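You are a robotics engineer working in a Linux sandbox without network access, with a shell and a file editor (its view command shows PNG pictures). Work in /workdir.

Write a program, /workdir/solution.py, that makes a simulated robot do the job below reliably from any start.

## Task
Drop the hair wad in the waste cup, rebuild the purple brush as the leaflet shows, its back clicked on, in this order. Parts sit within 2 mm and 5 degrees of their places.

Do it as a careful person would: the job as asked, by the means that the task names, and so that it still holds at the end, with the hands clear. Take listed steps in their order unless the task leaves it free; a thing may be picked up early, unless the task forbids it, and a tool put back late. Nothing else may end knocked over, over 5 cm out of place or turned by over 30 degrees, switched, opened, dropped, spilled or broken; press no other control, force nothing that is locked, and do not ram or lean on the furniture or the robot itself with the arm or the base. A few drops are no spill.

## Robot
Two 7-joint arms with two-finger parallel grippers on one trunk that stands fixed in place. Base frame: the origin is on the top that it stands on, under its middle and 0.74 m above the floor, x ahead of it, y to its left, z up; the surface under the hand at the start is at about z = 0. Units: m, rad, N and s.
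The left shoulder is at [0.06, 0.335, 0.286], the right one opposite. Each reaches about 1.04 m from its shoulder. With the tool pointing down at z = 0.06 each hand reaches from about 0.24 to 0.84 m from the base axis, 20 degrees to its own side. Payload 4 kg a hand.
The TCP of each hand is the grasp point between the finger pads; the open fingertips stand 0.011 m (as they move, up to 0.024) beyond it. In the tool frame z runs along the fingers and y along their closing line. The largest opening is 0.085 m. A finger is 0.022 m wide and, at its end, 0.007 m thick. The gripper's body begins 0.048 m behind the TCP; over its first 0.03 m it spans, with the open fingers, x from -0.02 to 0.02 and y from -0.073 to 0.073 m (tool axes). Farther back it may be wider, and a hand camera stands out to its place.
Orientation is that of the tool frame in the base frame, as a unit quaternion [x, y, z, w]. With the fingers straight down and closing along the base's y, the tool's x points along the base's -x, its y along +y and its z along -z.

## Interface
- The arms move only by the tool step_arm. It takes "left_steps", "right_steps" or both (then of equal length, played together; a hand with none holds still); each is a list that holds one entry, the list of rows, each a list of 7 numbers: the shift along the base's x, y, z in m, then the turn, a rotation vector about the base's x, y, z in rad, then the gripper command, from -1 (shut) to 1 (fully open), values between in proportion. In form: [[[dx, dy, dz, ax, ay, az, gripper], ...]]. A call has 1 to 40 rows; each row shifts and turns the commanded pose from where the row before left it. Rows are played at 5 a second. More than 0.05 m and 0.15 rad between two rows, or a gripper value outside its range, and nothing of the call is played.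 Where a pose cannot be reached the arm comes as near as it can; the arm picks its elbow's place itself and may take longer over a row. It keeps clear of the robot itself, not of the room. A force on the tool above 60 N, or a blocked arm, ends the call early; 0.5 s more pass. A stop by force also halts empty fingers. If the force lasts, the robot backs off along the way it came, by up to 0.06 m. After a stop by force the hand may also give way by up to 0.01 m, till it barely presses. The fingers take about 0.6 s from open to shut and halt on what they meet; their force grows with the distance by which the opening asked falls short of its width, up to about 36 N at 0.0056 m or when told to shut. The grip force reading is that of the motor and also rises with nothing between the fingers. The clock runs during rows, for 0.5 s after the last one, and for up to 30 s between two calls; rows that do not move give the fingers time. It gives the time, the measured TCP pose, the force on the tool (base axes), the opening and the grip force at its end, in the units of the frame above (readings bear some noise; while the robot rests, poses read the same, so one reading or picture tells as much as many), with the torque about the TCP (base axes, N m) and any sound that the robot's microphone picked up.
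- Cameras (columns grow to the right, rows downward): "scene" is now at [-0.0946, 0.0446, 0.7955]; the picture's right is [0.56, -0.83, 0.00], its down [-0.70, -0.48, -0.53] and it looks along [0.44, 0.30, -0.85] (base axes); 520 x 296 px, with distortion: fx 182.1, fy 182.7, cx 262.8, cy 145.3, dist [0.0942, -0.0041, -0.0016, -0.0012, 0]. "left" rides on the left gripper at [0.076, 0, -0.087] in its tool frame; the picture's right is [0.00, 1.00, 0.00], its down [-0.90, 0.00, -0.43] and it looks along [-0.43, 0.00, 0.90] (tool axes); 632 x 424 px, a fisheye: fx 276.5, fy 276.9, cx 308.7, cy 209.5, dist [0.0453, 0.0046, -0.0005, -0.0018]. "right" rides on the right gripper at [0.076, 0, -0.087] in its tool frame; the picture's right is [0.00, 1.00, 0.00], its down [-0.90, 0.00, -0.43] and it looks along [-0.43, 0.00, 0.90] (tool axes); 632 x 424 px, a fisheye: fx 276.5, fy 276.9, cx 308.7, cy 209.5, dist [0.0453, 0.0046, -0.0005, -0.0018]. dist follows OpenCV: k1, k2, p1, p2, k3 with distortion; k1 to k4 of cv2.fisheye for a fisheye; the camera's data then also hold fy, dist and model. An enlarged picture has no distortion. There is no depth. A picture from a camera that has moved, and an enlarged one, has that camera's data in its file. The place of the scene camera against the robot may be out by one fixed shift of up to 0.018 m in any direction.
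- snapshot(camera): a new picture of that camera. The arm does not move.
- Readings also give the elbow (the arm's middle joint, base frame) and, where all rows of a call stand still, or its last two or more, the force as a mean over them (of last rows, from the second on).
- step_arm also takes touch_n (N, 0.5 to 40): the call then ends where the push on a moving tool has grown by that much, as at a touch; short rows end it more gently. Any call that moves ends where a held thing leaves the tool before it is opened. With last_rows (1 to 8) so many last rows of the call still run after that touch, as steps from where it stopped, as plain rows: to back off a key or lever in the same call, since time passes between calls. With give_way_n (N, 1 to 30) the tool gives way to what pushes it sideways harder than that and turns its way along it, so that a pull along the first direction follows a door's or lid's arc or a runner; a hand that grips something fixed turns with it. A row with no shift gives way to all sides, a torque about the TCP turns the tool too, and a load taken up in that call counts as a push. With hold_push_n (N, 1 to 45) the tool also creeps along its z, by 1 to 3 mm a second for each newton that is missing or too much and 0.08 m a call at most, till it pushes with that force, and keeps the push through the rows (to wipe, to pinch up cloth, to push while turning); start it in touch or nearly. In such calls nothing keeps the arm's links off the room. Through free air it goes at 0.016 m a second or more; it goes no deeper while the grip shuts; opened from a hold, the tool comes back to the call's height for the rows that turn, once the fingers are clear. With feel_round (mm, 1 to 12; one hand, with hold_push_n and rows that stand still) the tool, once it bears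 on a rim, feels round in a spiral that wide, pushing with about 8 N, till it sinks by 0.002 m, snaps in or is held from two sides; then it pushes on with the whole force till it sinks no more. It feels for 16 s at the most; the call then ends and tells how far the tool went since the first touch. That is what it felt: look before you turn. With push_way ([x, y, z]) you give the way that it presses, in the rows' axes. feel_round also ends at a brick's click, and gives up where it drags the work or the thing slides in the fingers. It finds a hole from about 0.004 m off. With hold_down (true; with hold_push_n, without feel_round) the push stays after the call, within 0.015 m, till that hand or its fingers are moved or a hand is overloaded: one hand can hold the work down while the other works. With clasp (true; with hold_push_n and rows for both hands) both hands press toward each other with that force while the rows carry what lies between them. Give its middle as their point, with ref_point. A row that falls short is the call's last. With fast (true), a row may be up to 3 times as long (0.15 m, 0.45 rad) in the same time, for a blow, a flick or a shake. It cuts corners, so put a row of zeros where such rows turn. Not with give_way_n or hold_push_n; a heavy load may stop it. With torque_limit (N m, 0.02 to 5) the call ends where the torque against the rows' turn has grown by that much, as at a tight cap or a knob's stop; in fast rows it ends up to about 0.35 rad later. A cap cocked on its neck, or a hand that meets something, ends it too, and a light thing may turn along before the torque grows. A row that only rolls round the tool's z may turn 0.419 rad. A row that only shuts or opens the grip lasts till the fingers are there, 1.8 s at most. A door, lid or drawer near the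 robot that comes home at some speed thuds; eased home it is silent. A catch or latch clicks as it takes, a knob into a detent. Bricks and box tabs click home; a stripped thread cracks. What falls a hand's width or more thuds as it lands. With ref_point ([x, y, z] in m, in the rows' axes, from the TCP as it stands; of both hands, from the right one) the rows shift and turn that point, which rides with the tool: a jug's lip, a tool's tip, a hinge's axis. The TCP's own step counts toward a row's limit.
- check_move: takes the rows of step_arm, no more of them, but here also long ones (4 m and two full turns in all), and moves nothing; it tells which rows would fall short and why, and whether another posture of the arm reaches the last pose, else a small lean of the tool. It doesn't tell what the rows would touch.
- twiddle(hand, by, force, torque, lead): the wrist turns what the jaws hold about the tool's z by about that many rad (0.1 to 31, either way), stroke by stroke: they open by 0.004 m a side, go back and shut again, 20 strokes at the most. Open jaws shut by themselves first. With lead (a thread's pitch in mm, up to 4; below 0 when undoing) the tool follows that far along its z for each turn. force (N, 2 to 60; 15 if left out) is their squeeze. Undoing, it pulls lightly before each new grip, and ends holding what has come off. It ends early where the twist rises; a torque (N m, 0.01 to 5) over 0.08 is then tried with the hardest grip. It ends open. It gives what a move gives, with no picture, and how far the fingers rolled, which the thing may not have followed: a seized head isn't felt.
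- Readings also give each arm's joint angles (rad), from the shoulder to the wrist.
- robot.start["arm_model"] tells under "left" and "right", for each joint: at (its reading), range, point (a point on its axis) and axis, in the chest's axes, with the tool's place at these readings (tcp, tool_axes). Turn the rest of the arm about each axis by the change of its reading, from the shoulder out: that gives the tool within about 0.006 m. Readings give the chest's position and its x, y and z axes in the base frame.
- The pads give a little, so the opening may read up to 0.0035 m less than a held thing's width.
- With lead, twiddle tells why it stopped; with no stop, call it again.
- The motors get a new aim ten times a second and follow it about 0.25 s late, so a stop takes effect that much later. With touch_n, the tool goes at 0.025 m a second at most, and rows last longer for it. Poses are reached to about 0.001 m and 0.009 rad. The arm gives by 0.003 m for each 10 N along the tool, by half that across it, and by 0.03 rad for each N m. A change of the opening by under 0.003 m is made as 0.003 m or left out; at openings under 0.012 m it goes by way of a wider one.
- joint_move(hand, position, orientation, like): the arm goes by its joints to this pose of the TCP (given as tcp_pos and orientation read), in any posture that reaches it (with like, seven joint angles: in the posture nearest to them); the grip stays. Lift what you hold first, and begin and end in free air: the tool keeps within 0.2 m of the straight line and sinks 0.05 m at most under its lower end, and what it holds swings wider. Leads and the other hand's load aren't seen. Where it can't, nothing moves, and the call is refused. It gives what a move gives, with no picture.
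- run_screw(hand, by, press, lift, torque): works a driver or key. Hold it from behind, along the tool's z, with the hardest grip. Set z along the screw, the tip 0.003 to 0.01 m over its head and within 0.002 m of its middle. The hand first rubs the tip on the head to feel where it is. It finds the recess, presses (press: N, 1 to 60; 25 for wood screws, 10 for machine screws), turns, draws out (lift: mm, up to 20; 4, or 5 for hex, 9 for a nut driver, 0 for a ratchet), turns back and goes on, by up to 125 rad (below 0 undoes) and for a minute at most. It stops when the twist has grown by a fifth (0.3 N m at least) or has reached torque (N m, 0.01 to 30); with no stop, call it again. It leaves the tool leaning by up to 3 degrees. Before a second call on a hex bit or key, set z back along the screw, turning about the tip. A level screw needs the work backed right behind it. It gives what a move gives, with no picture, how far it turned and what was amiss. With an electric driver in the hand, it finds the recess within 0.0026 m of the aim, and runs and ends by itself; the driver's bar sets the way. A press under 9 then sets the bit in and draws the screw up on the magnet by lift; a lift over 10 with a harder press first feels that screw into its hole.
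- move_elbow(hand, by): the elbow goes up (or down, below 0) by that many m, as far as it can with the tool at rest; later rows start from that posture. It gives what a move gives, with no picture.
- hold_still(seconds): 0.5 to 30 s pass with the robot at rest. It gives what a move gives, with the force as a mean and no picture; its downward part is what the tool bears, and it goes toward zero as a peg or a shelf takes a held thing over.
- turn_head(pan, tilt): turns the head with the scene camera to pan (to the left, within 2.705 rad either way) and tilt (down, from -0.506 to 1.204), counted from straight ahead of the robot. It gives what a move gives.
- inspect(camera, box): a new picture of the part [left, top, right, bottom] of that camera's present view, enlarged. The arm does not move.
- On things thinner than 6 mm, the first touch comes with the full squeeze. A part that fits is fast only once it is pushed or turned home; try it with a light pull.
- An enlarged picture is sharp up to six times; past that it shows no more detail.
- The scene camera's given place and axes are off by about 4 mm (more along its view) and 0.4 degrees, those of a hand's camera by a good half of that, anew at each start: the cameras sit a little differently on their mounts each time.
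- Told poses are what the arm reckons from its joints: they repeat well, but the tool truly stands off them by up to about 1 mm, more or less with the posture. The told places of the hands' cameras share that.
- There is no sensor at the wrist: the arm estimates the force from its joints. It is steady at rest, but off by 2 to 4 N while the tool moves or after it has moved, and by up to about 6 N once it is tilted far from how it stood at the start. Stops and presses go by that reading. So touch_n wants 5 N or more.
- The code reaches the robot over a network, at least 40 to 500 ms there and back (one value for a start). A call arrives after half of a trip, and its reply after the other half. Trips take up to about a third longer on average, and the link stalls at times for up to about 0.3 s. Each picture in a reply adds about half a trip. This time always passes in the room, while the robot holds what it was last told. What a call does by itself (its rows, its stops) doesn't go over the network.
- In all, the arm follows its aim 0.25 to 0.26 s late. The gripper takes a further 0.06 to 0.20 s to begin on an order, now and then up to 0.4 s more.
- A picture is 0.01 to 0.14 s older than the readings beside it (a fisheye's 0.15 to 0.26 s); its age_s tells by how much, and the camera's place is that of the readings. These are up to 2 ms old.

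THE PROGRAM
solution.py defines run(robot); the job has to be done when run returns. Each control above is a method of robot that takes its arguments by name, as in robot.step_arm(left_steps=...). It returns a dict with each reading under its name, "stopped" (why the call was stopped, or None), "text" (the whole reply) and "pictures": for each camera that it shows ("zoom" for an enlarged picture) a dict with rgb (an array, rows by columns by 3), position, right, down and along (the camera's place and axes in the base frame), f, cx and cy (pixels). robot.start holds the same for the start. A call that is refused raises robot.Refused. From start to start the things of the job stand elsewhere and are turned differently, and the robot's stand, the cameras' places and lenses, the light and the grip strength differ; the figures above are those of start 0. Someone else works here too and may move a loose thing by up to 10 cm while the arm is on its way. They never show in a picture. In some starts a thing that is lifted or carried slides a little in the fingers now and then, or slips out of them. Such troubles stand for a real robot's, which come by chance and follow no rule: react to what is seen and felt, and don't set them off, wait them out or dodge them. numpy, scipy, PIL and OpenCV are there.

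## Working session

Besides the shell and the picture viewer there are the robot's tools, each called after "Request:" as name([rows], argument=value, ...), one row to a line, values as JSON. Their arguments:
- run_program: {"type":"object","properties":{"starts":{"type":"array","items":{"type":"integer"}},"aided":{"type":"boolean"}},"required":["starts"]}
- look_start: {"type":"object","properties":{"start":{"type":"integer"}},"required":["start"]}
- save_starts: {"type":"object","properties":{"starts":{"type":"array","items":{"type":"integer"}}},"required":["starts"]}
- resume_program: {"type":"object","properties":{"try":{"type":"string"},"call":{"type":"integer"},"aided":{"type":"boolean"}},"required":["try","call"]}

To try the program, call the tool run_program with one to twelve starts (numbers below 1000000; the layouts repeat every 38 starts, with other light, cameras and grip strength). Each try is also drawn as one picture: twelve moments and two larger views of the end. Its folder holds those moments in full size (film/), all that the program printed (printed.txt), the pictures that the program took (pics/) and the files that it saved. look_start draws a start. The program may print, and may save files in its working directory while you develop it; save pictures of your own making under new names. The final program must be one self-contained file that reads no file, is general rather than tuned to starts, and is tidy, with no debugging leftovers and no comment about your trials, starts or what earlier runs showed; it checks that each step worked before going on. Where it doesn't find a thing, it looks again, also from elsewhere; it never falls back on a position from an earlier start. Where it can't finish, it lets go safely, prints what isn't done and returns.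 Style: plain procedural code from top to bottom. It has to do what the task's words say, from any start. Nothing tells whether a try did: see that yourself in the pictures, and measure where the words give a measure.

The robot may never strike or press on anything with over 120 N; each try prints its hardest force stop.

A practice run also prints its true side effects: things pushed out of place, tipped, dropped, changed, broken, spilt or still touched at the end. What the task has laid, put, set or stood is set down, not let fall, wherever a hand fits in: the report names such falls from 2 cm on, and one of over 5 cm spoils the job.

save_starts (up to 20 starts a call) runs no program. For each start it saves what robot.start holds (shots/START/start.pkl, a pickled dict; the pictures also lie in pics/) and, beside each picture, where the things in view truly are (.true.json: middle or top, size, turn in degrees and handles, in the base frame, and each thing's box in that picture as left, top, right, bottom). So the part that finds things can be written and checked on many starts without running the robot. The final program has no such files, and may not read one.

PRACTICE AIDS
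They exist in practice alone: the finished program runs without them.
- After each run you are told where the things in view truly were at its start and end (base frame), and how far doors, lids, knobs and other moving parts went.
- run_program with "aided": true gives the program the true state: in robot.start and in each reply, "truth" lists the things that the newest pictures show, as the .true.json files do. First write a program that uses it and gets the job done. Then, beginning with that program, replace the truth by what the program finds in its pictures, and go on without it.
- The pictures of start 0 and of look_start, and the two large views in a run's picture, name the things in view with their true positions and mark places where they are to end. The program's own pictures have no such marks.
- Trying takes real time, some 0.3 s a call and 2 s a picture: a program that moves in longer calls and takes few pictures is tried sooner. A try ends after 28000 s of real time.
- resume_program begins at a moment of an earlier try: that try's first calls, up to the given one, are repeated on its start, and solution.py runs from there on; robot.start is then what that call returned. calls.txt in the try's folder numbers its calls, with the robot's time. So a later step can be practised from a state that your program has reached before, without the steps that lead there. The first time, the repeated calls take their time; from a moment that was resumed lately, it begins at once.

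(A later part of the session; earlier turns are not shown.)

```bash
cd /workdir; cat src/f_rows.py
```

```text
# ---------------------------------------------------------------- the pin rows

def slot(index):
    """The pose of the middle of a row that sits in a slot; the first slot is the nearest to the robot."""
    return shifted(SEEN["cushion"], SEEN["cushion"][1] @ [0.0, 0.0043 * (4.5 - index), -0.0075])


def slot_cover(robot):
    """For each slot how much of its length shows grey. Seen from the side, a row that stands too high
    shows its pins there, and so covers it only in part."""
    grip(robot, "left", 0.012)
    travel(robot, "left", in_reach(gripping(SEEN["frame"], [-0.02, 0.07, 0.05], LEAN, 0.0)), 0.11)
    picture = look_closely(robot, at(SEEN["frame"], block((0.06, 0.04, 0.008))))
    grey = greyness(sampled(picture, slot(0), np.linspace(-0.037, 0.037, 149), -0.0043 * np.arange(10)))
    return np.mean(grey > 0.5, axis=0)


def take_spine(robot, row):
    """Grip a row by its spine, as it is to be put in; gives its pose in the tool frame."""
    tool = gripping(row, [0.0, 0.0, 0.0105], LEAN, 0.004)
    close_on(robot, Grasp(0, "left", tool, 0.02, GRIPS["row"]))
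    reached = within(row, tcp("left")[0] + row[0] - tool[0]) * [1, 0, 1]
    return relative(shifted(tool, row[1] @ reached), row)


def take_row(robot, index):
    """Take the row out of a holder, along the empty holders and across to the frame; gives its pose in the tool frame."""
    STOCK.discard(index)
    TRAIL[:] = holder(index)[0]
    grip(robot, "left", 0.02)
    travel(robot, "left", in_reach(gripping(holder(index), [0.005, 0.0, 0.045], LEAN, 0.004)), 0.09)
    row = spine_at(look(robot), holder(index))
    if row is None:
        raise Setback("a pin row is not in its holder")
    held = take_spine(robot, row)
    places = [row[0] + rise * UP for rise in (0.008, 0.016, 0.025, 0.044)]
    places += [np.r_[place[:2], places[-1][2]] for place in at(SEEN["frame"], [[0.0, -0.107, 0.0], [0.0, 0.0, 0.0]])]
    go(robot, "left", *[carrying(held, (place, row[1])) for place in places])
    return held


def find_row(robot):
    """The pose of a row that has fallen: looked for where it last was, then all along the board."""
    known = [(at(holder(index), block((0.041, 0.002, 0.009), 2) + 0.0065 * UP), UP) for index in STOCK]
    known.append((at(SEEN["frame"], block((0.049, 0.029, 0.004), 2) + 0.004 * UP), SEEN["frame"][1][:, 0]))
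    places = [at(SEEN["frame"], [x, y, 0.0]) for x, y in product(np.arange(0.05, -0.55, -0.11), (0.0, -0.12))]
    for place in sorted([TRAIL.copy(), *places], key=lambda place: np.linalg.norm(place - TRAIL)):
        near = np.r_[place[:2], 0.025]
        pictures = views_round(robot, near, lambda robot: look_closely(robot, near + block((0.07, 0.07, 0.0))))
        row = loose_row(pictures, near, known)
        if row is not None:
            TRAIL[:] = row[0]
            return row
    raise Setback("not found: a pin row")


def row_grasps(row):
    """Grasps on a fallen row: by the outer pins, which needs room beneath them, by the spine's ends, and by the faces."""
    return (grasps_on(row, 0, grid([0.0], (0.009, 0.0, -0.011)), 0.085, (0.073, 0.084), 0.005)
            + grasps_on(row, 0, grid([0.0], [0.014]), 0.085, SPINE, 0.009, 0.5)
            + grasps_on(row, 1, grid(np.arange(-2, 3) * 0.016, (-0.013, 0.014)), 0.016, (0.0006, 0.0055), 0.005))


def lying_flat(held, spot):
    """The left tool's pose that lays a held row on the table at a spot, as flat as may be, its spine to the left."""
    options = []
    for lean, yaw in product((0.0, -0.25, -0.5, 0.25, 0.5), range(0, 360, 10)):
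        R = turn([lean, 0, 0]) @ leaning(0) @ yawed(yaw)
        points = np.r_[at(held, block(HALF["row"], 2)), hand_points(NOW["left_gripper_width"])] @ R.T
        tool = np.r_[(spot - R @ held[0])[:2], -points[:, 2].min()], R
        if reachable("left", tool):
            options.append((0.4 * abs(lean) - (R @ held[1])[1, 2], tool))
    return min(options, key=lambda option: option[0])[1]


def hand_over(robot, row):
    """The right hand centres a flat row by its pins, lifts it by its spine's ends and offers it to the left hand."""
    spot = row[0] * [1, 1, 0]
    heading = yawed(np.degrees(np.arctan2(-row[1][0, 2], row[1][1, 2])))
    flat = spot + 0.0015 * UP, heading @ turn([-np.pi / 2, 0, 0])
    offered = spot + 0.1 * UP, turn([-np.pi / 4, 0, 0])
    travel(robot, "left", backed(gripping(offered, np.zeros(3), LEAN, 0.004), 0.2))
    at_pins, at_spine = [gripping((spot, heading @ yawed(-90)), [x, 0.0, -0.004], 0, 0.085) for x in (0.004, -0.009)]
    grip(robot, "right", 0.085)
    travel(robot, "right", backed(at_pins, 0.04))
    go(robot, "right", at_pins, step=0.005, touch_n=7)
    grip(robot, "right", 0.0765)
    grip(robot, "right", 0.085)
    close_on(robot, Grasp(0, "right", at_spine, 0.085, SPINE, 0.006))
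    holding = relative(tcp("right"), flat)
    carry(robot, "right", "row", carrying(holding, offered), 0.07)
    held = take_spine(robot, offered)
    HELD["left"] = HELD["left"]._replace(tool=lying_flat(held, spot))
    let_go(robot, "right", 0.085)
    rest(robot, "right")
    return held


def fetch_row(robot, index):
    """Get a fallen row into the left hand, held as it is to be put in; gives its pose in the tool frame."""
    spot = free_spot(robot, "row")
    for _ in range(3):
        row = find_row(robot)
        if np.linalg.norm(row[0] - holder(index)[0]) < 0.005 and tilt_of(row[1]) < 15:
            return take_row(robot, index)
        if np.linalg.norm(row[0] - spot) < 0.06 and abs(row[1][2, 1]) > 0.98 and row[1][1, 2] > 0.87:
            return hand_over(robot, row)
        _, held = take(robot, "row", row, row_grasps(row))
        there = lying_flat(held, spot)
        lift(robot, "left", "row", row)
        carry(robot, "left", "row", shifted(there, 0.03 * UP), 0.115)
        set_down(robot, "left", there)
    raise Setback("a fallen pin row does not lie so that the hands can take it")


def measure_row(robot, held):
    """The pose of the held row in the tool frame, as the camera shows it."""
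    picture = look_closely(robot, at(in_hand(held), [[0.05, 0.0, -0.0155], [-0.055, 0.0, 0.0155]]))
    pose, scores = fit_ends(picture, in_hand(held))
    return relative(tcp("left"), pose) if np.all(scores > [0.4, 0.15, 0.25]) else held


def put_row(robot, held, seat):
    """Thread the held row's pins into a slot and let it slide home."""
    for _ in range(2):
        carry(robot, "left", "row", carrying(held, shifted(seat, seat[1] @ [0.0, -0.0018, 0.04])), 0.105)
        held = measure_row(robot, held)
        if sink(robot, "row", shifted(carrying(held, seat), 0.01 * UP), 0.021, 0.005):
            return let_go(robot, "left", 0.012)
        ease_up(robot, "left", "row")
    raise Setback("a pin row does not go into its slot")


def fit_row(robot, index, cover):
    """Bring the row of a holder, from wherever it is by now, into the first empty slot."""
    if index not in STOCK:
        follow_board(robot)
        cover[:] = slot_cover(robot)
    if np.sum(cover > 0.8) <= index:
        seat = slot(np.argmin(cover > 0.8))
        put_row(robot, take_row(robot, index) if index in STOCK else fetch_row(robot, index), seat)
        cover[:] = slot_cover(robot)
        if np.sum(cover > 0.8) <= index:
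            press(robot, at(seat, 0.0155 * UP), 12)
            raise Setback("a pin row did not slide home")
```

```bash
cd /workdir; cat src/a_base.py src/b2_comb.py src/e_parts.py src/g_main.py
```

```text
"""Drop the hair wad in the waste cup, then rebuild the purple brush: cushion, ten pin rows, back.

A pose is a pair (position, rotation matrix) in the base frame. A thing's own x runs along its
length and its z is up. Lengths are in m; angles are in degrees where they are written as numbers.
"""
from collections import namedtuple
from itertools import product

import cv2
import numpy as np
from scipy.ndimage import gaussian_filter, gaussian_filter1d, map_coordinates
from scipy.optimize import least_squares
from scipy.spatial.transform import Rotation

UP = np.array([0.0, 0.0, 1.0])
DOWN = np.diag([-1.0, 1.0, -1.0])
SHOULDER = {"left": np.array([0.06, 0.33, 0.286]), "right": np.array([0.06, -0.33, 0.286])}
WRIST = 0.3095                                  # from the wrist's centre to the TCP
NEAREST, FARTHEST = 0.252, 0.72                 # the wrist's reach from its shoulder
CAMERA = np.array([0.076, 0.0, -0.087])         # a hand camera's place in the tool frame

BOARD_TOP = 0.012
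HALF = {"cushion": (0.0455, 0.026, 0.008), "back": (0.049, 0.029, 0.007), "row": (0.041, 0.002, 0.0155),
        "brush": (0.112, 0.022, 0.017), "wad": (0.04, 0.022, 0.004)}
# The things that are not one box, as several: (middle, yaw, half sizes).
SHAPES = {"brush": [((0.06, 0.0, 0.0), 0, (0.052, 0.024, 0.017)), ((-0.052, 0.0, -0.006), 0, (0.06, 0.015, 0.008))],
          "cup": [((0.0, 0.0, -0.025), yaw, (0.051, 0.021, 0.031)) for yaw in (0, 45, 90, 135)]}
TINTS = {"cushion": "red", "back": "purple", "wad": "hair"}
# Per thing: how high over its support it is looked for, and the least score that counts as seen.
LOOKS = {"frame": (0.028, 0.5), "cushion": (0.011, 0.4), "back": (0.008, 0.55),
         "brush": (0.014, 0.42), "wad": (0.008, 0.4), "cup": (0.055, 0.4)}
NECK, WAD_ON_BRUSH = np.array([-0.012, 0.0, 0.0]), np.array([0.073, 0.0, 0.025])    # in the brush's frame
GRIPS = {"cushion": (0.04, 0.056), "back": (0.05, 0.062), "row": (0.002, 0.0055), "brush": (0.009, 0.031),
         "wad": (0.012, 0.058)}                 # the widths that show a thing to be held
SPINE = (0.08, 0.084)                           # the same for a row that is gripped by its spine's ends
LEAN = 12                                       # the left hand's lean over the frame, to keep its wrist in reach
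REST = {"left": np.array([0.34, 0.6, 0.25]), "right": np.array([0.32, -0.36, 0.25])}

# A way to grip a thing: what speaks against it, the hand, its pose and opening on the way down, the
# widths that show a hold, by how much the fingertips may be stopped short by what lies below, and
# the thing's middle in the tool frame.
Grasp = namedtuple("Grasp", "cost hand tool opening widths slack load", defaults=[0.0, np.zeros(3)])

SEEN = {}                                       # each thing's pose as last seen
STOCK = set(range(10))                          # the holders whose rows have not been touched
NOW = {}                                        # the newest readings
SOUNDS = []                                     # what the microphone has picked up
HELD = {}                                       # for a hand that holds something, its grasp
MISSED = []                                     # the tool poses of grasps that failed
TRAIL = np.zeros(3)                             # where a held thing last was
OPENING = {"left": 0.085, "right": 0.085}       # the openings last asked for
MOUNT = np.zeros(6)                             # the left camera's shift and turn on its mount


class Setback(Exception):
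    """A step went wrong, and may be tried again."""


# ---------------------------------------------------------------- poses

def turn(vector):
    return Rotation.from_rotvec(vector).as_matrix()


def turn_between(a, b):
    return Rotation.from_matrix(b @ a.T).as_rotvec()


def yawed(degrees):
    return turn(UP * np.radians(degrees))


def yaw_of(R):
    return np.degrees(np.arctan2(R[1, 0], R[0, 0]))


def tilt_of(R):
    return np.degrees(np.arccos(np.clip(R[2, 2], -1, 1)))


def leaning(degrees):
    """The tool over a thing, closing across it, with the camera and the wrist toward its +x."""
    return yawed(180) @ turn([0, -np.radians(degrees), 0]) @ DOWN


def at(pose, points):
    """Points of a pose's own frame in the base frame."""
    return np.asarray(points, float) @ pose[1].T + pose[0]


def within(pose, points):
    """Points of the base frame in a pose's own frame."""
    return (np.asarray(points, float) - pose[0]) @ pose[1]


def shifted(pose, by):
    return pose[0] + by, pose[1]


def nudged(pose, change):
    """A pose shifted and turned in its own axes by six numbers."""
    return at(pose, change[:3]), pose[1] @ turn(change[3:])


def reversed_(pose):
    return pose[0], pose[1] @ yawed(180)


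def backed(tool, distance):
    """A tool pose drawn back along the fingers."""
    return at(tool, [0, 0, -distance]), tool[1]


def relative(tool, pose):
    return within(tool, pose[0]), tool[1].T @ pose[1]


def attached(tool, held):
    """The pose of a thing that has a pose in the frame of a tool."""
    return at(tool, held[0]), tool[1] @ held[1]


def carrying(held, pose):
    """The tool's pose that brings a thing, held at a pose in the tool frame, to a pose."""
    R = pose[1] @ held[1].T
    return pose[0] - R @ held[0], R


def unit(vector):
    return vector / np.linalg.norm(vector)


def block(half, count=9):
    """A grid of points that fills a box."""
    return np.stack(np.meshgrid(*[np.linspace(-1, 1, n) for n in (count, count, 3)]), -1).reshape(-1, 3) * half


def grid(along, heights):
    """Points in the upright plane through a thing's length, from its middle."""
    return np.array([[x, 0.0, z] for x in along for z in heights])


# ---------------------------------------------------------------- arms

def tcp(hand):
    return np.array(NOW[hand + "_tcp_pos"], float), Rotation.from_quat(NOW[hand + "_orientation"]).as_matrix()


def wrist(hand, pose):
    return at(pose, [0, 0, -WRIST]) - SHOULDER[hand]


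def reach(hand, pose):
    return np.linalg.norm(wrist(hand, pose))


def bearing(hand, pose):
    return np.arctan2(*wrist(hand, pose)[1::-1])


def roll_and_lean(hand, pose):
    """The tool's turn about the vertical, wound as the last joint's range allows, and its lean."""
    axis = np.cross(-UP, pose[1][:, 2])
    sine = np.linalg.norm(axis)
    lean = axis * np.arctan2(sine, -pose[1][2, 2]) / max(sine, 1e-9)
    roll = np.radians(yaw_of(turn(-lean) @ pose[1] @ DOWN)) - bearing(hand, pose)
    return roll % (2 * np.pi) - 2 * np.pi + bearing(hand, pose), lean


def reachable(hand, pose):
    unwound = np.degrees(bearing(hand, pose) - roll_and_lean(hand, pose)[0])
    return NEAREST < reach(hand, pose) < FARTHEST and 15 < unwound < 345


def rows_along(poses):
    return [np.r_[b[0] - a[0], turn_between(a[1], b[1])] for a, b in zip(poses, poses[1:])]


def poses_between(hand, start, end, step):
    """Poses a row apart along a straight line, bowed out where the wrist would come too near its shoulder."""
    (roll0, lean0), (roll1, lean1) = roll_and_lean(hand, start), roll_and_lean(hand, end)
    nearest = min(NEAREST + 0.004, reach(hand, start), reach(hand, end))
    swing = abs(roll1 - roll0) + np.linalg.norm(lean1 - lean0)
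    count = int(max(np.linalg.norm(end[0] - start[0]) / step, swing / 0.14)) + 1
    while True:
        poses = []
        for t in np.arange(1, count) / count:
            R = turn(lean0 + t * (lean1 - lean0)) @ turn(UP * (roll0 + t * (roll1 - roll0))) @ DOWN
            pose = start[0] + t * (end[0] - start[0]), R
            while reach(hand, pose) < nearest - 0.001:
                pose = shifted(pose, 0.002 * unit(wrist(hand, pose) * [1, 1, 0]))
            poses.append(pose)
        if np.all(np.linalg.norm(np.reshape(rows_along([start, *poses, end]), (-1, 2, 3)), axis=2) < [0.049, 0.148]):
            return poses + [end]
        count += 1


def path(hand, stops, step):
    poses = [tcp(hand)]
    for stop in stops:
        if stop is stops[-1] or np.abs(rows_along([poses[-1], stop])).max() > 0.002:
            poses += poses_between(hand, poses[-1], stop, step)
    return poses


def steps(hand, rows):
    command = float(np.clip(2 * OPENING[hand] / 0.085 - 1, -1, 1))
    return {hand + "_steps": [[[float(v) for v in row] + [command] for row in rows]]}


def play(robot, hand, rows, **options):
    """Play rows; tell whether all of them ran."""
    for first in range(0, len(rows), 40):
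        reply = robot.step_arm(**steps(hand, rows[first:first + 40]), **options)
        NOW.update(reply)
        SOUNDS.append(str(reply.get("heard")))
        if hand in HELD:
            TRAIL[:] = tcp(hand)[0]
        if NOW["stopped"]:
            return False
    return True


def heard(*words):
    return any(word in sound for word in words for sound in SOUNDS)


def go(robot, hand, *stops, step=0.04, **options):
    return play(robot, hand, rows_along(path(hand, stops, step)), **options)


def grip(robot, hand, opening):
    OPENING[hand] = opening
    play(robot, hand, [np.zeros(6)])
    return NOW[hand + "_gripper_width"]


def unfold(robot, hand, pose):
    """Come down from the wall shelf, then go to a pose in the plain, elbow-up posture."""
    down = (pose[0] - tcp(hand)[0]) * [1, 0, 1]
    play(robot, hand, [np.r_[down / 8, 0, 0, 0]] * 8)
    side = -1 if hand == "left" else 1
    spin = np.pi - bearing(hand, pose) + roll_and_lean(hand, pose)[0]
    posture = [side * bearing(hand, pose), 0.2, 0.0, 1.7, 0.0, 1.25, side * spin]
    NOW.update(robot.joint_move(hand=hand, position=pose[0].tolist(), like=[float(q) for q in posture],
                                orientation=Rotation.from_matrix(pose[1]).as_quat().tolist()))
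    if NOW["stopped"]:
        raise Setback(NOW["stopped"])


def stripe_maps(picture, near, known):
    """A picture with maps of its fine relief and of its stripes, these as complex numbers with twice the
    angle across them. The stripes of known things, given as (corners, direction), are left out."""
    millimetre = 0.001 * picture["f"] / np.linalg.norm(near - picture["position"])
    light = np.log(picture["rgb"].min(2) + 8.0)
    fine, coarse, broad = [gaussian_filter(light, size * millimetre) for size in (0.3, 0.8, 2.5)]
    slope = (np.gradient(fine - coarse, axis=1) + 1j * np.gradient(fine - coarse, axis=0)) * millimetre
    stripes = gaussian_filter(slope ** 2 / (np.abs(slope) ** 2 + 0.0006), millimetre)
    for corners, direction in known:
        if within(camera_pose(picture), corners)[:, 2].min() > 0.05:
            area = cv2.fillConvexPoly(np.zeros(light.shape), cv2.convexHull(np.int32(project(picture, corners))), 1)
            u, v = project(picture, corners.mean(0) + 0.001 * direction) - project(picture, corners.mean(0))
            stripes[(area > 0) & (np.abs(np.angle(stripes / (v - 1j * u) ** 2)) < 0.8)] = 0
    return dict(picture, relief=np.tanh(6 * (fine - broad)), stripes=stripes)


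def rate_stripes(picture, poses):
    """How well a picture's stripes agree with the pins, and with the spine, of rows at many poses."""
    def agreement(points, axis):
        across = (project(picture, poses[0] + 0.001 * poses[1][:, :, axis]) - project(picture, poses[0])) @ [1j, -1]
        return (mean_at(picture, "stripes", poses, points) * np.exp(-2j * np.angle(across))).real

    pins = agreement(grid(np.linspace(-0.036, 0.036, 8), (-0.0125, -0.0015, 0.0095)), 2)
    beyond = agreement(np.r_[grid((-0.042, 0.042), (-0.005, 0.005)), grid(np.linspace(-0.03, 0.03, 4), [-0.0185])], 2)
    return pins - 0.3 * np.maximum(beyond, 0), agreement(grid(np.linspace(-0.038, 0.038, 8), [0.015]), 0)


def rate_relief(picture, poses):
    """How much lighter a picture is on the pins, and on the spine, of rows at many poses than beside them."""
    places, heights = np.arange(-10, 11) * 0.0037, (-0.0135, -0.0025, 0.0085)
    pins, gaps, beyond, spine = [mean_at(picture, "relief", poses, points) for points in (
        grid(places, heights), grid(places[1:] - 0.00185, heights),
        np.r_[grid(places, [-0.017]), grid((-0.0407, 0.0407), (-0.01, -0.005, 0.0, 0.005))],
        grid(np.linspace(-0.04, 0.04, 12), [0.014]))]
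    return (pins - gaps) / 2 - 0.3 * np.maximum(beyond, 0), spine


def rate_row(pictures, rate, poses):
    """How well pictures show the pins, and the spine, of rows at many poses; a view of the pins counts as it faces them."""
    rays = poses[0] - np.array([[picture["position"]] for picture in pictures])
    facing = np.abs(np.sum(poses[1][:, :, 1] * rays, 2)) / np.linalg.norm(rays, axis=2)
    pins, spine = np.moveaxis([rate(picture, poses) for picture in pictures], 1, 0)
    return np.sum(facing * pins + 0.3 * spine, 0) / np.sum(facing + 0.3, 0), np.average(pins, 0, facing)


def loose_row(pictures, near, known):
    """The pose of the middle of a pin row that lies any way round within 8 cm of a point, or None."""
    for _ in range(3):
        maps = [stripe_maps(picture, near, known) for picture in pictures]
        poses = scattered(near, [0.08, 0.08, 0.025, np.pi, 0.3, np.pi])
        poses = evolve(lambda poses: rate_row(maps, rate_stripes, poses)[0], poses, [0.012, 0.008, 0.008, 0.5, 0.2, 0.2], 16)
        poses = evolve(lambda poses: rate_row(maps, rate_relief, poses)[0], poses, [0.003, 0.001, 0.001, 0.06, 0.03, 0.03], 12)
        pose = poses[0][0], poses[1][0]
        if rate_row(maps, rate_relief, poses)[1][0] > 0.12:
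            return pose
        known = known + [(at(pose, block((0.045, 0.003, 0.019), 2)), pose[1][:, 2])]
    return None


# ---------------------------------------------------------------- the cushion and the back

def measure(robot, name, guess, doubt, least):
    """A thing's full pose from one enlarged picture, or None where less than a share of its edges fits."""
    picture = look_closely(robot, at(guess, block((0.06, 0.04, 0.008))))
    if "left" in HELD:
        picture["squeezed"] = NOW["left_gripper_width"]
    pose, _, share = fit([picture], name, guess, doubt)
    if share < 0.95 and "left" not in HELD:
        pose, _, share = fit([picture], name, pose, doubt)
    return pose if share > least else None


def lying(robot, name):
    """The pose of a part that lies about, maybe tilted over an edge."""
    pose = measure(robot, name, find(robot, name, 0.17), [0.01, 0.01, 0.02, 0.3, 0.3, 0.1], 0.75) or locate(robot, name)
    underside = at(pose, block(HALF[name]) * [0.9, 0.8, 0] - UP * HALF[name][2])
    hover = np.min(underside[:, 2] - floor(underside))
    SEEN[name] = shifted(pose, -hover * UP) if abs(hover) < 0.004 else pose
    return SEEN[name]


def lay_out(robot, name):
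    """Lay a part level on the free table, lengthwise as the frame lies, with whichever hand gets at it."""
    spot = free_spot(robot, name) + UP * HALF[name][2], SEEN["frame"][1]
    pose, grasps = lying(robot, name), []
    for depth, spare in product((0.0, 0.003), (0.018, 0.009)):
        points = grid(np.arange(-3, 4) * 0.012, [HALF[name][2] - depth])
        grasps += grasps_on(pose, 1, points, 2 * HALF[name][1] + spare, GRIPS[name], 0.002, -200 * depth - 100 * spare)
    rest(robot, "left")
    hand, held = take(robot, name, pose, [grasp._replace(hand=hand) for grasp in grasps for hand in ("left", "right")
                                          if grasp.tool[1][:, 2] @ pose[1][:, 2] < -0.65])
    there = max((carrying(held, end) for end in (spot, reversed_(spot))), key=lambda tool: reachable(hand, tool))
    lift(robot, hand, name, pose)
    carry(robot, hand, name, shifted(there, 0.03 * UP), 0.1)
    set_down(robot, hand, there)
    SEEN[name] = spot


def take_part(robot, name, check_frame):
    """Get a part into the left hand, held as it is to be put in; gives its pose in the tool frame.
    The frame's place is checked once the part lies ready."""
    height, width = {"cushion": 0.0035, "back": -0.001}[name], 2 * HALF[name][1]
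    for _ in range(2):
        pose = lying(robot, name)
        grasp = best_grasp(robot, name, [Grasp(0, "left", gripping(end, height * UP, LEAN, width), width + 0.016, GRIPS[name])
                                         for end in (pose, reversed_(pose))])
        if grasp is not None and tilt_of(pose[1]) < 5 and pose[0][2] < 0.03:
            check_frame(robot)
            close_on(robot, grasp)
            pose = pose if pose[1][:, 0] @ grasp.tool[1][:, 0] > 0 else reversed_(pose)
            held = relative(tcp("left"), pose)
            lift(robot, "left", name, pose)
            return held
        lay_out(robot, name)
    raise Setback(f"the {name} does not lie so that the left hand can take it")


def in_hand(held):
    """The pose of a thing that has this pose in the left tool's frame."""
    return attached(tcp("left"), held)


def in_reach(tool):
    """A pose of the left tool, raised as far as its wrist needs."""
    while reach("left", tool) < NEAREST + 0.004:
        tool = shifted(tool, 0.005 * UP)
    return tool


def steady(robot, tool):
    """Bring the left tool to a pose as exactly as the arm allows."""
    for _ in range(5):
        go(robot, "left", tool, step=0.01)
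        ends = [[-0.04, 0, 0.045], [0.04, 0, 0.045]]
        if np.abs(at(tcp("left"), ends) - at(tool, ends))[:, :2].max() < 0.0006:
            return


def sink(robot, name, tool, rise, slack):
    """Lower what the left hand holds from a height straight to a tool pose; where it is caught more
    than a slack short of that, try again a little to either side. Tells whether it got there."""
    for x, y in (0, 0), (0, 0), (0, 0.7), (0, -0.7), (1.2, 0), (-1.2, 0), (0, 1.2), (0, -1.2):
        aside = shifted(tool, SEEN["frame"][1] @ [x / 1000, y / 1000, 0])
        steady(robot, shifted(aside, rise * UP))
        go(robot, "left", aside, step=0.002, touch_n=7)
        if not holds("left"):
            raise Setback(f"the {name} slipped out")
        if tcp("left")[0][2] - tool[0][2] < slack:
            return True
    return False


def put_in(robot, name, held, seat):
    """Bring the part in the left hand to its seat on the frame and let go."""
    aside = in_reach(carrying(held, shifted(seat, SEEN["frame"][1] @ [0.0, 0.088, 0.04])))
    for _ in range(2):
        carry(robot, "left", name, aside, 0.105)
        pose = measure(robot, name, in_hand(held), [0.003, 0.001, 0.002, 0.02, 0.05, 0.02], 0.55)
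        held = held if pose is None else relative(tcp("left"), pose)
        tool = carrying(held, seat)
        go(robot, "left", in_reach(shifted(tool, 0.03 * UP)))
        if sink(robot, name, shifted(tool, -0.001 * UP), 0.011, 0.003 if name == "cushion" else 0.006):
            SEEN[name] = seat
            return let_go(robot, "left", 2 * HALF[name][1] + 0.012)
        ease_up(robot, "left", name)
    raise Setback(f"the {name} does not go into its place")


def look_at_frame(robot):
    """An enlarged picture of the frame, between the open fingers."""
    grip(robot, "left", 0.085)
    travel(robot, "left", in_reach(gripping(SEEN["frame"], [0.02, 0.0, 0.04], LEAN, 0.05)), 0.09)
    return look_closely(robot, at(SEEN["frame"], block((0.06, 0.04, 0.008))))


def press(robot, point, force):
    """Press straight down on a point with the edge of the shut fingertips."""
    grip(robot, "left", 0.0)
    tool = gripping((point, SEEN["frame"][1]), [-0.0108, 0.0, 0.0023], LEAN, 0.0)
    travel(robot, "left", shifted(tool, 0.015 * UP), 0.0)
    go(robot, "left", shifted(tool, -0.014 * UP), step=0.001, touch_n=force)
    go(robot, "left", shifted(tool, 0.02 * UP), step=0.01)


def cushion_sits(robot):
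    """Whether the cushion sits level in the frame; notes its exact place."""
    seat, picture, corners = SEEN["frame"], look_at_frame(robot), block(HALF["cushion"], 2)
    pose, _, share = fit([picture], "cushion", seat, [0.003, 0.003, 0.003, 0.05, 0.05, 0.03], (0.004, 0.002, 0.001))
    SEEN["cushion"] = fit([picture], "cushion", seat, [0.002, 0.002, 0.0002, 0.001, 0.001, 0.02], (0.002, 0.001))[0]
    return share > 0.55 and np.abs(at(pose, corners) - at(seat, corners)).max() < 0.002


def follow_board(robot):
    """Where the cushion shows that the board has been pushed, move all that is on the board along."""
    before, corners = SEEN["cushion"], block(HALF["cushion"], 2)
    after, _, share = fit([look_at_frame(robot)], "cushion", before, [0.01, 0.01, 0.0002, 0.001, 0.001, 0.03],
                          (0.02, 0.012, 0.008, 0.004, 0.002, 0.001))
    if share < 0.3:
        raise Setback("the cushion is not seen in the frame")
    if share > 0.7 and np.abs(at(after, corners) - at(before, corners)).max() > 0.0007:
        SEEN.update(frame=attached(after, relative(before, SEEN["frame"])), cushion=after)


def fit_cushion(robot):
    put_in(robot, "cushion", take_part(robot, "cushion", calibrate), SEEN["frame"])
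    if not cushion_sits(robot):
        press(robot, at(SEEN["frame"], [0.0, 0.0, 0.008]), 12)
        if not cushion_sits(robot):
            del SEEN["cushion"]
            raise Setback("the cushion does not sit in the frame")


def fit_back(robot):
    held = take_part(robot, "back", follow_board)
    seat = shifted(SEEN["frame"], HALF["back"][2] * UP)
    SOUNDS.clear()
    put_in(robot, "back", held, seat)
    for x in 0.0, 0.03, -0.03:
        press(robot, at(seat, [x, 0.0, HALF["back"][2]]), 35)
        if heard("snap", "click"):
            return
    if np.linalg.norm(lying(robot, "back")[0] - seat[0]) > 0.002:
        raise Setback("the back did not click on")


# ---------------------------------------------------------------- the job

def get_ready(robot):
    unfold(robot, "right", (REST["right"], leaning(0)))
    unfold(robot, "left", (np.array([0.335, 0.47, 0.25]), leaning(0)))
    survey(robot, ["frame", "brush", "cup", "cushion", "back"])
    calibrate(robot)


def clear_hands(robot):
    rest(robot, "right")
    rest(robot, "left")


def persist(robot, step, *arguments):
    """Try a step up to twelve times; tells whether it worked."""
    MISSED.clear()
    for _ in range(12):
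        try:
            step(robot, *arguments)
            return True
        except (Setback, robot.Refused) as setback:
            print(f"{step.__name__}: {setback}")
            put_back(robot)
    return False


def work(robot, steps):
    """Do steps in their order for as long as they succeed; gives those that are left."""
    while steps and persist(robot, *steps[0][1:]):
        steps = steps[1:]
    return steps


def run(robot):
    NOW.update(robot.start)
    home, cover = [], np.zeros(10)
    cleaning = [("finding the things", get_ready),
                ("taking the hair wad off the yellow brush", strip_brush, home),
                ("dropping the hair wad in the cup", bin_wad)]
    rebuilding = [("fitting the cushion", fit_cushion),
                  *[(f"fitting pin row {index + 1}", fit_row, index, cover) for index in range(10)],
                  ("clicking the back on", fit_back)]
    undone = work(robot, cleaning)
    untidy = work(robot, [("putting the yellow brush back", return_brush, home)])
    undone = undone + rebuilding if undone else work(robot, rebuilding)
    untidy += work(robot, [("taking the hands away", clear_hands)])
    print("Not done: " + ", ".join(step[0] for step in undone + untidy) if undone or untidy else "Done.")
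```

```bash
cd /workdir; cat src/c_plan.py
```

```text
# ---------------------------------------------------------------- the table and what is on it

def floor(points):
    """The height of the frame, the board or the table under these points."""
    if "frame" not in SEEN:
        return BOARD_TOP
    x, y, _ = np.moveaxis(within(SEEN["frame"], points), -1, 0)
    return np.select([slab(x, y, 0.049, 0.029), slab(x, y + 0.055, 0.35, 0.12, -0.0445)], [0.04, BOARD_TOP], 0.0)


def holder(index):
    """The pose of the middle of a row that stands in a holder, with x pointing away from the frame."""
    return nudged(SEEN["frame"], np.array([0.0355 - 0.042 * index, -0.107, -0.0125, 0, 0, -np.pi / 2]))


def handle():
    return shifted(SEEN["frame"], SEEN["frame"][1] @ [-0.115, 0.0, 0.003]), (0.066, 0.015, 0.009)


def obstacles(name):
    """Boxes (pose, half sizes) round the fixtures, and round the loose things other than this one."""
    frame = SEEN["frame"]
    boxes = [((at(frame, middle), frame[1]), half) for middle, half in [
        ([0.0, 0.0, -0.09], (1.0, 1.0, 0.05)),                      # the table
        ([-0.0445, -0.055, -0.04], (0.35, 0.12, 0.012)),            # the board
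        ([0.0, 0.0, -0.014], (0.055, 0.034, 0.014)),                # the cradle
        ([-0.13, 0.0, -0.014], (0.016, 0.021, 0.017))]]             # the handle's rest
    boxes += [(shifted(holder(index), -0.0155 * UP), (0.0425, 0.0055, 0.013)) for index in range(10)]
    boxes += [(holder(index), HALF["row"]) for index in STOCK] + [handle()]
    for other in set(SEEN) - {name, "frame"}:
        for middle, yaw, half in SHAPES.get(other) or [(np.zeros(3), 0, HALF[other])]:
            boxes.append((attached(SEEN[other], (middle, yawed(yaw))), half))
    return boxes


def gap(points, boxes):
    """The least distance of each set of points from boxes; below zero inside one."""
    return np.min([np.max(np.abs(within(pose, points)) - half, axis=-1).min(-1) for pose, half in boxes], axis=0)


def leaflet_gap(points):
    """The least distance of points from the space behind the board where the leaflet's tent stands."""
    x, y, z = np.moveaxis(within(SEEN["frame"], points), -1, 0)
    return np.max([y + 0.205 + 0.364 * z, z - 0.235, -0.375 - x], axis=0).min()


def overlaps(name, pose):
    """Whether a thing at this pose would run into others, and so must lie on top of them."""
    if name not in HALF or "frame" not in SEEN:
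        return False
    return gap(at(pose, block(HALF[name], 21) * [0.9, 0.4, 0] + 0.004 * UP), obstacles(name)) < 0


# ---------------------------------------------------------------- moving about and looking round

def route(hand, pose, height):
    """The stops on the way to a pose: up to a height, across, and down. A way that passes the
    board's end takes the hand, or its load, over the middle of that end, well clear of the leaflet."""
    stops = [shifted(end, UP * max(0.0, height - end[0][2])) for end in (tcp(hand), pose)]
    if "frame" in SEEN:
        gate, load = at(SEEN["frame"], [-0.43, -0.055, 0.0]), HELD[hand].load if hand in HELD else np.zeros(3)
        if (stops[0][0][1] > gate[1] + 0.1) != (stops[1][0][1] > gate[1] + 0.1):
            passing = min(poses_between(hand, *stops, 0.01), key=lambda stop: abs(stop[0][1] - gate[1]))
            stops.insert(1, shifted(passing, [min(0.0, gate[0] - at(passing, load)[0]), 0.0, 0.0]))
    return stops + [pose]


def has_way(robot, hand, *stops):
    """Whether the robot's own joints and body let a hand go by these stops."""
    poses = path(hand, stops, 0.04)
    rows = rows_along(poses[:-1:len(poses) // 39 + 1] + poses[-1:])
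    return "every row is in reach" in robot.check_move(**steps(hand, rows))["text"]


def travel(robot, hand, pose, height=0.13):
    if not go(robot, hand, *route(hand, pose, height)):
        why = NOW["stopped"]
        go(robot, hand, shifted(tcp(hand), 0.03 * UP))
        raise Setback(why)
    if np.linalg.norm(tcp(hand)[0] - pose[0]) > 0.01:
        if hand not in HELD:
            unfold(robot, hand, (REST[hand], leaning(0)))
        raise Setback(f"the {hand} hand fell short")
    if abs(NOW[hand + "_joint angles"][2]) > 0.8:
        NOW.update(robot.move_elbow(hand=hand, by=0.3))


def rest(robot, hand):
    if np.linalg.norm(tcp(hand)[0] - REST[hand]) > 0.02:
        travel(robot, hand, (REST[hand], leaning(0)), 0.16)


def viewpoint(pose, lean, distance):
    """The left tool's pose that shows a thing clear of the fingers and their load, from as near as arm and leaflet allow."""
    R, shape = pose[1] @ leaning(lean), hand_points(OPENING["left"])
    sight = unit(np.array([-0.05 if "left" in HELD else -0.27, 0.0, 1.0]))
    for far in np.arange(distance, 0.4, 0.01):
        tool = pose[0] - R @ (CAMERA + far * sight), R
        if reachable("left", tool) and leaflet_gap(at(tool, shape)) > 0:
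            return far, tool
    return np.inf, None


def go_to_view(robot, pose, distance, yaws=(0, 180), leans=(0, 15, -15, 30)):
    """Bring the left camera over a thing, from the best of these sides and with the best of these leans.
    Tells whether the arm gets there."""
    rest(robot, "right")
    options = [(*viewpoint((pose[0], pose[1] @ yawed(yaw)), lean, distance), lean) for yaw in yaws for lean in leans]
    for _, tool, _ in sorted(options, key=lambda option: option[0] + 0.0015 * abs(option[2] - leans[0])):
        if tool is not None and has_way(robot, "left", *route("left", tool, 0.13)):
            travel(robot, "left", tool)
            return True
    return False


def survey(robot, names, spots=((0.335, 0.47), (0.335, 0.12), (0.4, 0.7), (0.45, -0.1), (0.27, 0.3), (0.45, 0.3))):
    """Look over the table from above, from one spot after another, till these things are seen."""
    for x, y in spots:
        missing = [name for name in names if name not in SEEN]
        if not missing:
            return
        rest(robot, "right")
        travel(robot, "left", (np.array([x, y, 0.27]), leaning(0)))
        picture = look(robot)
        for name in missing:
            pose = search(picture, name, np.array([x, y, 0.0]), 0.3)
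            if pose is not None:
                SEEN[name] = pose
    missing = [name for name in names if name not in SEEN]
    if missing:
        raise Setback("not found: " + ", ".join(missing))


def find(robot, name, distance=0.2):
    """Look at a thing from close by, following it if it is not where it was."""
    for _ in range(4):
        survey(robot, [name])
        before = SEEN.pop(name)
        go_to_view(robot, (before[0], yawed(yaw_of(before[1]))), distance)
        picture = look(robot)
        if name == "cushion" and "back" in SEEN:
            SEEN["back"] = search(picture, "back", before[0], 0.13) or SEEN["back"]
        pose = search(picture, name, before[0], 0.13)
        if pose is not None:
            SEEN[name] = pose
            if np.linalg.norm((pose[0] - before[0])[:2]) < 0.025:
                return pose
    raise Setback(f"lost sight of the {name}")


def find_brush(robot):
    """The yellow brush's pose; where it overlaps other things, views from both its sides give its height and slope."""
    level = find(robot, "brush", 0.26)
    resting = np.r_[level[0][:2], floor(level[0]) + 0.015], level[1]
    if gap(at(resting, block((0.11, 0.02, 0.011), 31)), obstacles("brush")) > 0:
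        return level
    eyes, rays, normals = [], [], []
    for yaws in (90, 60, 120), (-90, -60, -120):
        if not go_to_view(robot, level, 0.26, yaws, (10, -5)):
            return level
        picture = look(robot)
        pose = search(picture, "brush", level[0], 0.06)
        if pose is None:
            return level
        eyes.append(camera_pose(picture)[0])
        rays.append(pose[0] - eyes[-1])
        normals.append(np.cross(rays[-1], pose[1][:, 0]))
    lengths = np.linalg.lstsq(np.c_[rays[0], -rays[1]], eyes[1] - eyes[0], rcond=None)[0]
    along = unit(np.cross(*normals))
    along *= np.sign(along @ level[1][:, 0])
    across = unit(np.cross(UP, along))
    SEEN["brush"] = np.mean(eyes + lengths[:, None] * rays, axis=0), np.c_[along, across, np.cross(along, across)]
    return SEEN["brush"]


def views_round(robot, point, take_picture):
    """Pictures of a point from three sides."""
    grip(robot, "left", 0.085)
    pictures = []
    for yaw in -120, 0, 120:
        go_to_view(robot, (point, yawed(yaw)), 0.2, (0, 20, -20), (15, 0, -15))
        pictures.append(take_picture(robot))
    return pictures


def locate(robot, name):
    """The pose of the wad, the cushion or the back, however it lies."""
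    near = np.r_[find(robot, name)[0][:2], 0.03]
    SEEN[name] = loose_box(views_round(robot, near, look), name, near)
    return SEEN[name]


def calibrate(robot):
    """Find the empty frame's exact place, and how the left camera sits on its mount, from views all round."""
    frame, pictures = SEEN["frame"], []
    for yaw, lean, distance, aside in (180, -10, 0.18, 0.0), (-90, 15, 0.17, -0.085), (-90, 15, 0.17, 0.085), (0, LEAN, 0.15, 0.0):
        tool = viewpoint((at(frame, [aside, 0.0, 0.0]), frame[1] @ yawed(yaw)), lean, distance)[1]
        if tool is not None:
            travel(robot, "left", tool, 0.1)
            pictures.append(look_closely(robot, at(frame, block((0.06, 0.04, 0.0)))))
    pose, mount, share = fit(pictures, "frame", frame, [0.01, 0.01, 0.0003, 0.001, 0.001, 0.05],
                             (0.006, 0.004, 0.002, 0.001, 0.001), np.array([0.003] * 3 + [0.004] * 3))
    if share < 0.6:
        del SEEN["frame"]
        try:
            survey(robot, ["frame"])
        finally:
            SEEN.setdefault("frame", frame)
        raise Setback("the views of the frame don't agree")
    SEEN["frame"], MOUNT[:] = pose, mount


def free_spot(robot, name):
    """A place for a thing on the bare table beside the board, long enough for the brush, that both hands reach."""
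    beside = at(SEEN["frame"], [-0.5, -0.18, 0.0]) * [1, 1, 0]
    rest(robot, "right")
    travel(robot, "left", (beside + [-0.03, 0.03, 0.27], leaning(0)))
    picture = look(robot)
    for x, y in sorted(product(np.arange(-4, 5) * 0.02, np.arange(-10, 2) * 0.02), key=np.linalg.norm):
        spot = beside + [x, y, 0.0]
        area = spot + block((0.13, 0.07, 0.0), 30)
        pixels = project(picture, area)[None].astype(np.float32)
        littered = cv2.remap(tint_map(picture, "litter"), pixels, None, cv2.INTER_LINEAR) * in_view(picture, pixels)
        if name in SEEN:
            littered *= gap(area[:, None], [(SEEN[name], HALF[name])]) > 0.03
        far_end = spot + [0.08, 0.0, 0.05], leaning(0)
        if littered.mean() < 0.004 and not floor(area).any() and reachable("left", far_end):
            return spot
    raise Setback("no free place on the table")


# ---------------------------------------------------------------- taking and putting down

def fingertip(opening):
    """How far the fingertips stand beyond the TCP."""
    return np.sqrt(0.057 ** 2 - (opening / 2 - 0.0063) ** 2) - 0.033


def hand_points(opening):
    """Points in the tool frame on the fingers, which thicken away from their tips, and on knuckles, camera and wrist."""
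    fingers = [[x, side * (opening / 2 + y * (0.007 + 0.45 * back)), fingertip(opening) - back] for x, side, y, back in product(
        np.linspace(-0.011, 0.011, 5), (-1, 1), (0.0, 0.5, 1.0), (0.0, 0.008, 0.018, 0.03, 0.045))]
    knuckles = product((-0.02, 0.02), np.linspace(-1, 1, 5) * (0.056 + 0.2 * opening), [-0.055])
    return np.array([*fingers, *knuckles, *product([0.1], (-0.02, 0.02), [-0.085]),
                     *product((-0.04, 0.04), (-0.04, 0.04), (-0.1, -0.2))])


def gripping(pose, point, lean, width):
    """The tool's pose with its fingertips, shut on this width, at a point of a thing."""
    R = pose[1] @ leaning(lean)
    return at(pose, point) - R[:, 2] * fingertip(width), R


def approaches(axis):
    """Tool orientations that close about along an axis, each with what speaks against it and its skew."""
    for levelling, lean, side in product((0.0, 0.5, 1.0), np.radians(np.arange(-45, 46, 7.5)), (-1, 1)):
        closing = side * unit(axis * [1, 1, 1.001 - levelling])
        along = turn(closing * lean) @ unit(closing * closing[2] - UP)
        skew = np.linalg.norm(np.cross(axis, closing))
        if skew < 0.45 and along[2] < -0.7 and (skew > 0.05 or not levelling):
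            yield 12 * skew ** 2 + 2 * np.arccos(-along[2]), skew, np.c_[np.cross(closing, along), closing, along]


def grasps_on(pose, axis, points, opening, widths, slack=0.0, cost=0.0):
    """The left hand's grasps that close along one of a thing's own axes, the fingertips 7 mm past one of its points."""
    grasps, width = [], np.mean(widths)
    for (awkward, skew, R), point, aside in product(approaches(pose[1][:, axis]), points, [0.0] if axis else [0.0, -0.007, 0.007]):
        tool = at(pose, point) + R @ [aside, 0.0, skew * width / 2 + 0.007 - fingertip(width)], R
        grasps.append(Grasp(cost + awkward + 35 * (abs(point[0]) + abs(aside)), "left", tool, opening, widths, slack))
    return grasps


def swept(opening, width):
    """Points in the tool frame that the hand passes as it comes down open and shuts to a width."""
    return np.concatenate([hand_points(opening) - [0.0, 0.0, back] for back in (0.008, 0.02, 0.035)]
                          + [hand_points(narrower) for narrower in np.linspace(opening, width, 5)])


def best_grasp(robot, name, grasps):
    """The best of these grasps that is in reach and leaves room for the hand, or None."""
    grasps = [grasp for grasp in grasps if all(reachable(grasp.hand, backed(grasp.tool, back)) for back in (0.0, 0.04))]
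    shapes = {sizes: swept(*sizes) for sizes in {(grasp.opening, grasp.widths[0]) for grasp in grasps}}
    boxes, ranked = obstacles(name), []
    for grasp in grasps:
        points = at(backed(grasp.tool, grasp.slack), shapes[grasp.opening, grasp.widths[0]])
        room = gap(points, boxes)
        misses = sum(np.abs(at(grasp.tool, 0.04 * np.eye(3)) - at(tool, 0.04 * np.eye(3))).max() < 0.015 for tool in MISSED)
        if room > 0.001:
            crowding = 500 * max(0.0, 0.008 - room) + 200 * max(0.0, -leaflet_gap(points))
            ranked.append(grasp._replace(cost=grasp.cost + crowding + 1.5 * misses))
    for _ in range(min(len(ranked), 40)):
        best = min(ranked, key=lambda grasp: grasp.cost)
        if has_way(robot, best.hand, *route(best.hand, backed(best.tool, 0.04), 0.13), best.tool):
            return best
        ranked = [grasp._replace(cost=grasp.cost + np.allclose(grasp.tool[1], best.tool[1]))
                  for grasp in ranked if grasp is not best]
    return None


def holds(hand):
    return HELD[hand].widths[0] < NOW[hand + "_gripper_width"] < HELD[hand].widths[1]


def let_go(robot, hand, opening):
    HELD.pop(hand, None)
    grip(robot, hand, opening)
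    go(robot, hand, backed(tcp(hand), 0.045), step=0.015)


def close_on(robot, grasp):
    """Come down along the fingers and grip."""
    hand, tool = grasp.hand, grasp.tool
    grip(robot, hand, grasp.opening)
    nearby = np.linalg.norm((tool[0] - tcp(hand)[0])[:2]) < 0.025 and np.allclose(tool[1], tcp(hand)[1], atol=0.3)
    travel(robot, hand, backed(tool, 0.04), 0.0 if nearby else 0.13)
    touched = not go(robot, hand, tool, step=0.005, touch_n=7)
    if within(tool, tcp(hand)[0])[2] > -max(0.004, grasp.slack):
        growth = fingertip(np.mean(grasp.widths)) - fingertip(grasp.opening) - 0.0015
        if touched and growth > 0.001:
            go(robot, hand, backed(tcp(hand), growth))
        HELD[hand] = grasp
        grip(robot, hand, 0.0)
        if holds(hand):
            return
    MISSED.append(tool)
    let_go(robot, hand, grasp.opening)
    raise Setback(f"the {hand} hand missed its grip")


def room_at(name, pose, boxes):
    """The room that there is for the open fingers round a thing that comes to lie flat at a pose."""
    place, yaw = pose[0], yaw_of(pose[1])
    if name == "row":
        place, yaw = at(pose, [0.0, 0.0, 0.014]), yaw + 90
    tools = [gripping((place, yawed(yaw)), [x, 0.0, floor(place) + 0.007 - place[2]], 0, 0.085) for x in (-0.007, 0.0, 0.007)]
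    room = gap(np.array([at(tool, hand_points(0.085)) for tool in tools]), boxes).max()
    return min(room, 0.006) - max(0.0, 0.21 - reach("left", tools[1])) / 6


def rate_shove(name, pose, point, shift, boxes):
    """What speaks against shoving a point of a thing by a shift: how much of the way is blocked, and how little room there is at the end."""
    lever = (point - pose[0]) * [1, 1, 0]
    spin = np.cross(lever, shift) / (lever @ lever + 0.024 ** 2)
    way = [attached((point + t * shift, turn(t * spin)), (pose[0] - point, pose[1])) for t in np.linspace(0, 1, 9)]
    sheet = np.array(list(product(np.linspace(-1, 1, 9), np.linspace(-1, 1, 21)))) @ np.diag(HALF[name])[np.argsort(HALF[name])[1:]]
    rubbing = gap(np.array([at(passed, sheet) for passed in way])[..., None, :], boxes)
    blocked = np.logical_or.accumulate(np.any((rubbing < -0.001) & (rubbing[0] > -0.001), axis=1)).mean()
    return (10 * (leaflet_gap(at(way[-1], sheet)) < 0) + (10 + 200 * blocked) * np.linalg.norm(shift) + abs(spin[2])
            - 300 * room_at(name, way[-1], boxes))


def shoves(name, pose):
    """Ways to shove a thing by its rim with the left hand's shut fingertips, as grasps whose load is the shift."""
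    points, shape = at(pose, block(HALF[name], 21)), hand_points(0.0)
    boxes = [box for box in obstacles(name) if gap(points, [box]) < 0.12]
    for heading, aside, sideways in product(range(0, 360, 30), np.arange(-2, 3) * 0.015, (0, 90)):
        lane = pose[0], yawed(yaw_of(pose[1]) + heading)
        ahead = within(lane, points)
        ahead = ahead[np.abs(ahead[:, 1] - aside) < 0.009]
        if not len(ahead):
            continue
        x, y, z = ahead[np.argmin(ahead[:, 0] - 0.1 * ahead[:, 2])]
        tools = [gripping((at(lane, [x - 0.014, aside, z - depth]), lane[1] @ yawed(sideways)), np.zeros(3), 0, 0.0)
                 for depth in np.arange(7, 1, -1) * 0.001]
        for far in 0.02, 0.035, 0.055, 0.09:
            shift = far * lane[1][:, 0]
            passed = np.linspace(0, 1, int(far / 0.009))[:, None, None] * shift
            while tools and gap(at(tools[0], shape) + passed, boxes).min() < 0.0007:
                del tools[0]
            if tools:
                cost = rate_shove(name, pose, at(lane, [x, y, z]), shift * (1 - 0.005 / far), boxes) - 0.2 * len(tools)
                for R in tools[0][1], yawed(180) @ tools[0][1]:
                    yield Grasp(cost, "left", (tools[0][0], R), 0.0, (0.0, 0.0), 0.007, shift)


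def shove(robot, name, pose):
    """Shove a thing that can't be gripped where it lies toward a place where it can."""
    best = best_grasp(robot, name, [way for way in shoves(name, pose) if reachable("left", shifted(way.tool, way.load))])
    if best is not None:
        MISSED.append(best.tool)
        grip(robot, "left", 0.0)
        travel(robot, "left", backed(best.tool, 0.04))
        go(robot, "left", best.tool, step=0.003, touch_n=6)
        go(robot, "left", shifted(tcp("left"), best.load), step=0.003, touch_n=5)
        TRAIL[:] = pose[0] + best.load
        let_go(robot, "left", 0.0)


def take(robot, name, pose, grasps):
    """Grip a thing with the best of these grasps; gives the hand, and the thing's pose in its tool frame."""
    grasp = best_grasp(robot, name, grasps)
    if grasp is None:
        shove(robot, name, pose)
        raise Setback(f"no room to grip the {name} where it lay")
    close_on(robot, grasp._replace(load=within(grasp.tool, pose[0])))
    return grasp.hand, relative(tcp(grasp.hand), pose)


def ease_up(robot, hand, name):
    """Raise what a hand holds by 3 cm. Where it is caught on something, leave it there."""
    before = tcp(hand)
    go(robot, hand, shifted(before, 0.002 * UP))
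    free = go(robot, hand, shifted(before, 0.03 * UP), step=0.004, touch_n=7)
    if not holds(hand):
        raise Setback(f"the {name} slipped out")
    if not free:
        MISSED.append(before)
        go(robot, hand, before, step=0.004, touch_n=7)
        let_go(robot, hand, HELD[hand].opening)
        raise Setback(f"the {name} did not come up")


def lift(robot, hand, name, pose):
    """Lift a gripped thing, drawing it out first where it lies under the handle."""
    (bar, half), points = handle(), at(pose, block(HALF[name], 21))
    low = points[points[:, 2] < bar[0][2] - half[2]]
    if len(low) and gap(low * [1, 1, 0] + bar[0] * UP, [(bar, half)]) < 0.003:
        nearest = at(bar, [np.clip(within(bar, pose[0])[0], -half[0], half[0]), 0, 0])
        raised = shifted(tcp(hand), 0.002 * UP)
        go(robot, hand, raised, shifted(raised, 0.025 * unit((pose[0] - nearest) * [1, 1, 0])), step=0.005, touch_n=8)
    ease_up(robot, hand, name)


def carry(robot, hand, name, pose, height):
    """Travel with a thing in the hand; it counts as unseen from here on."""
    SEEN.pop(name, None)
    if holds(hand):
        travel(robot, hand, pose, height)
    if not holds(hand):
        raise Setback(f"the {name} slipped out")


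def set_down(robot, hand, tool):
    """Lower what is held to about a tool pose, till it touches, and let go."""
    if go(robot, hand, shifted(tool, 0.012 * UP), step=0.005, touch_n=8):
        go(robot, hand, shifted(tool, -0.012 * UP), step=0.002, touch_n=6)
    let_go(robot, hand, HELD[hand].opening)


def put_back(robot):
    """Set down whatever the hands still hold where they took it."""
    for hand, grasp in list(HELD.items()):
        if grip(robot, hand, 0.0) > grasp.widths[0] / 2:
            go(robot, hand, *route(hand, shifted(grasp.tool, 0.04 * UP), 0.11))
            set_down(robot, hand, grasp.tool)
        HELD.pop(hand, None)
```

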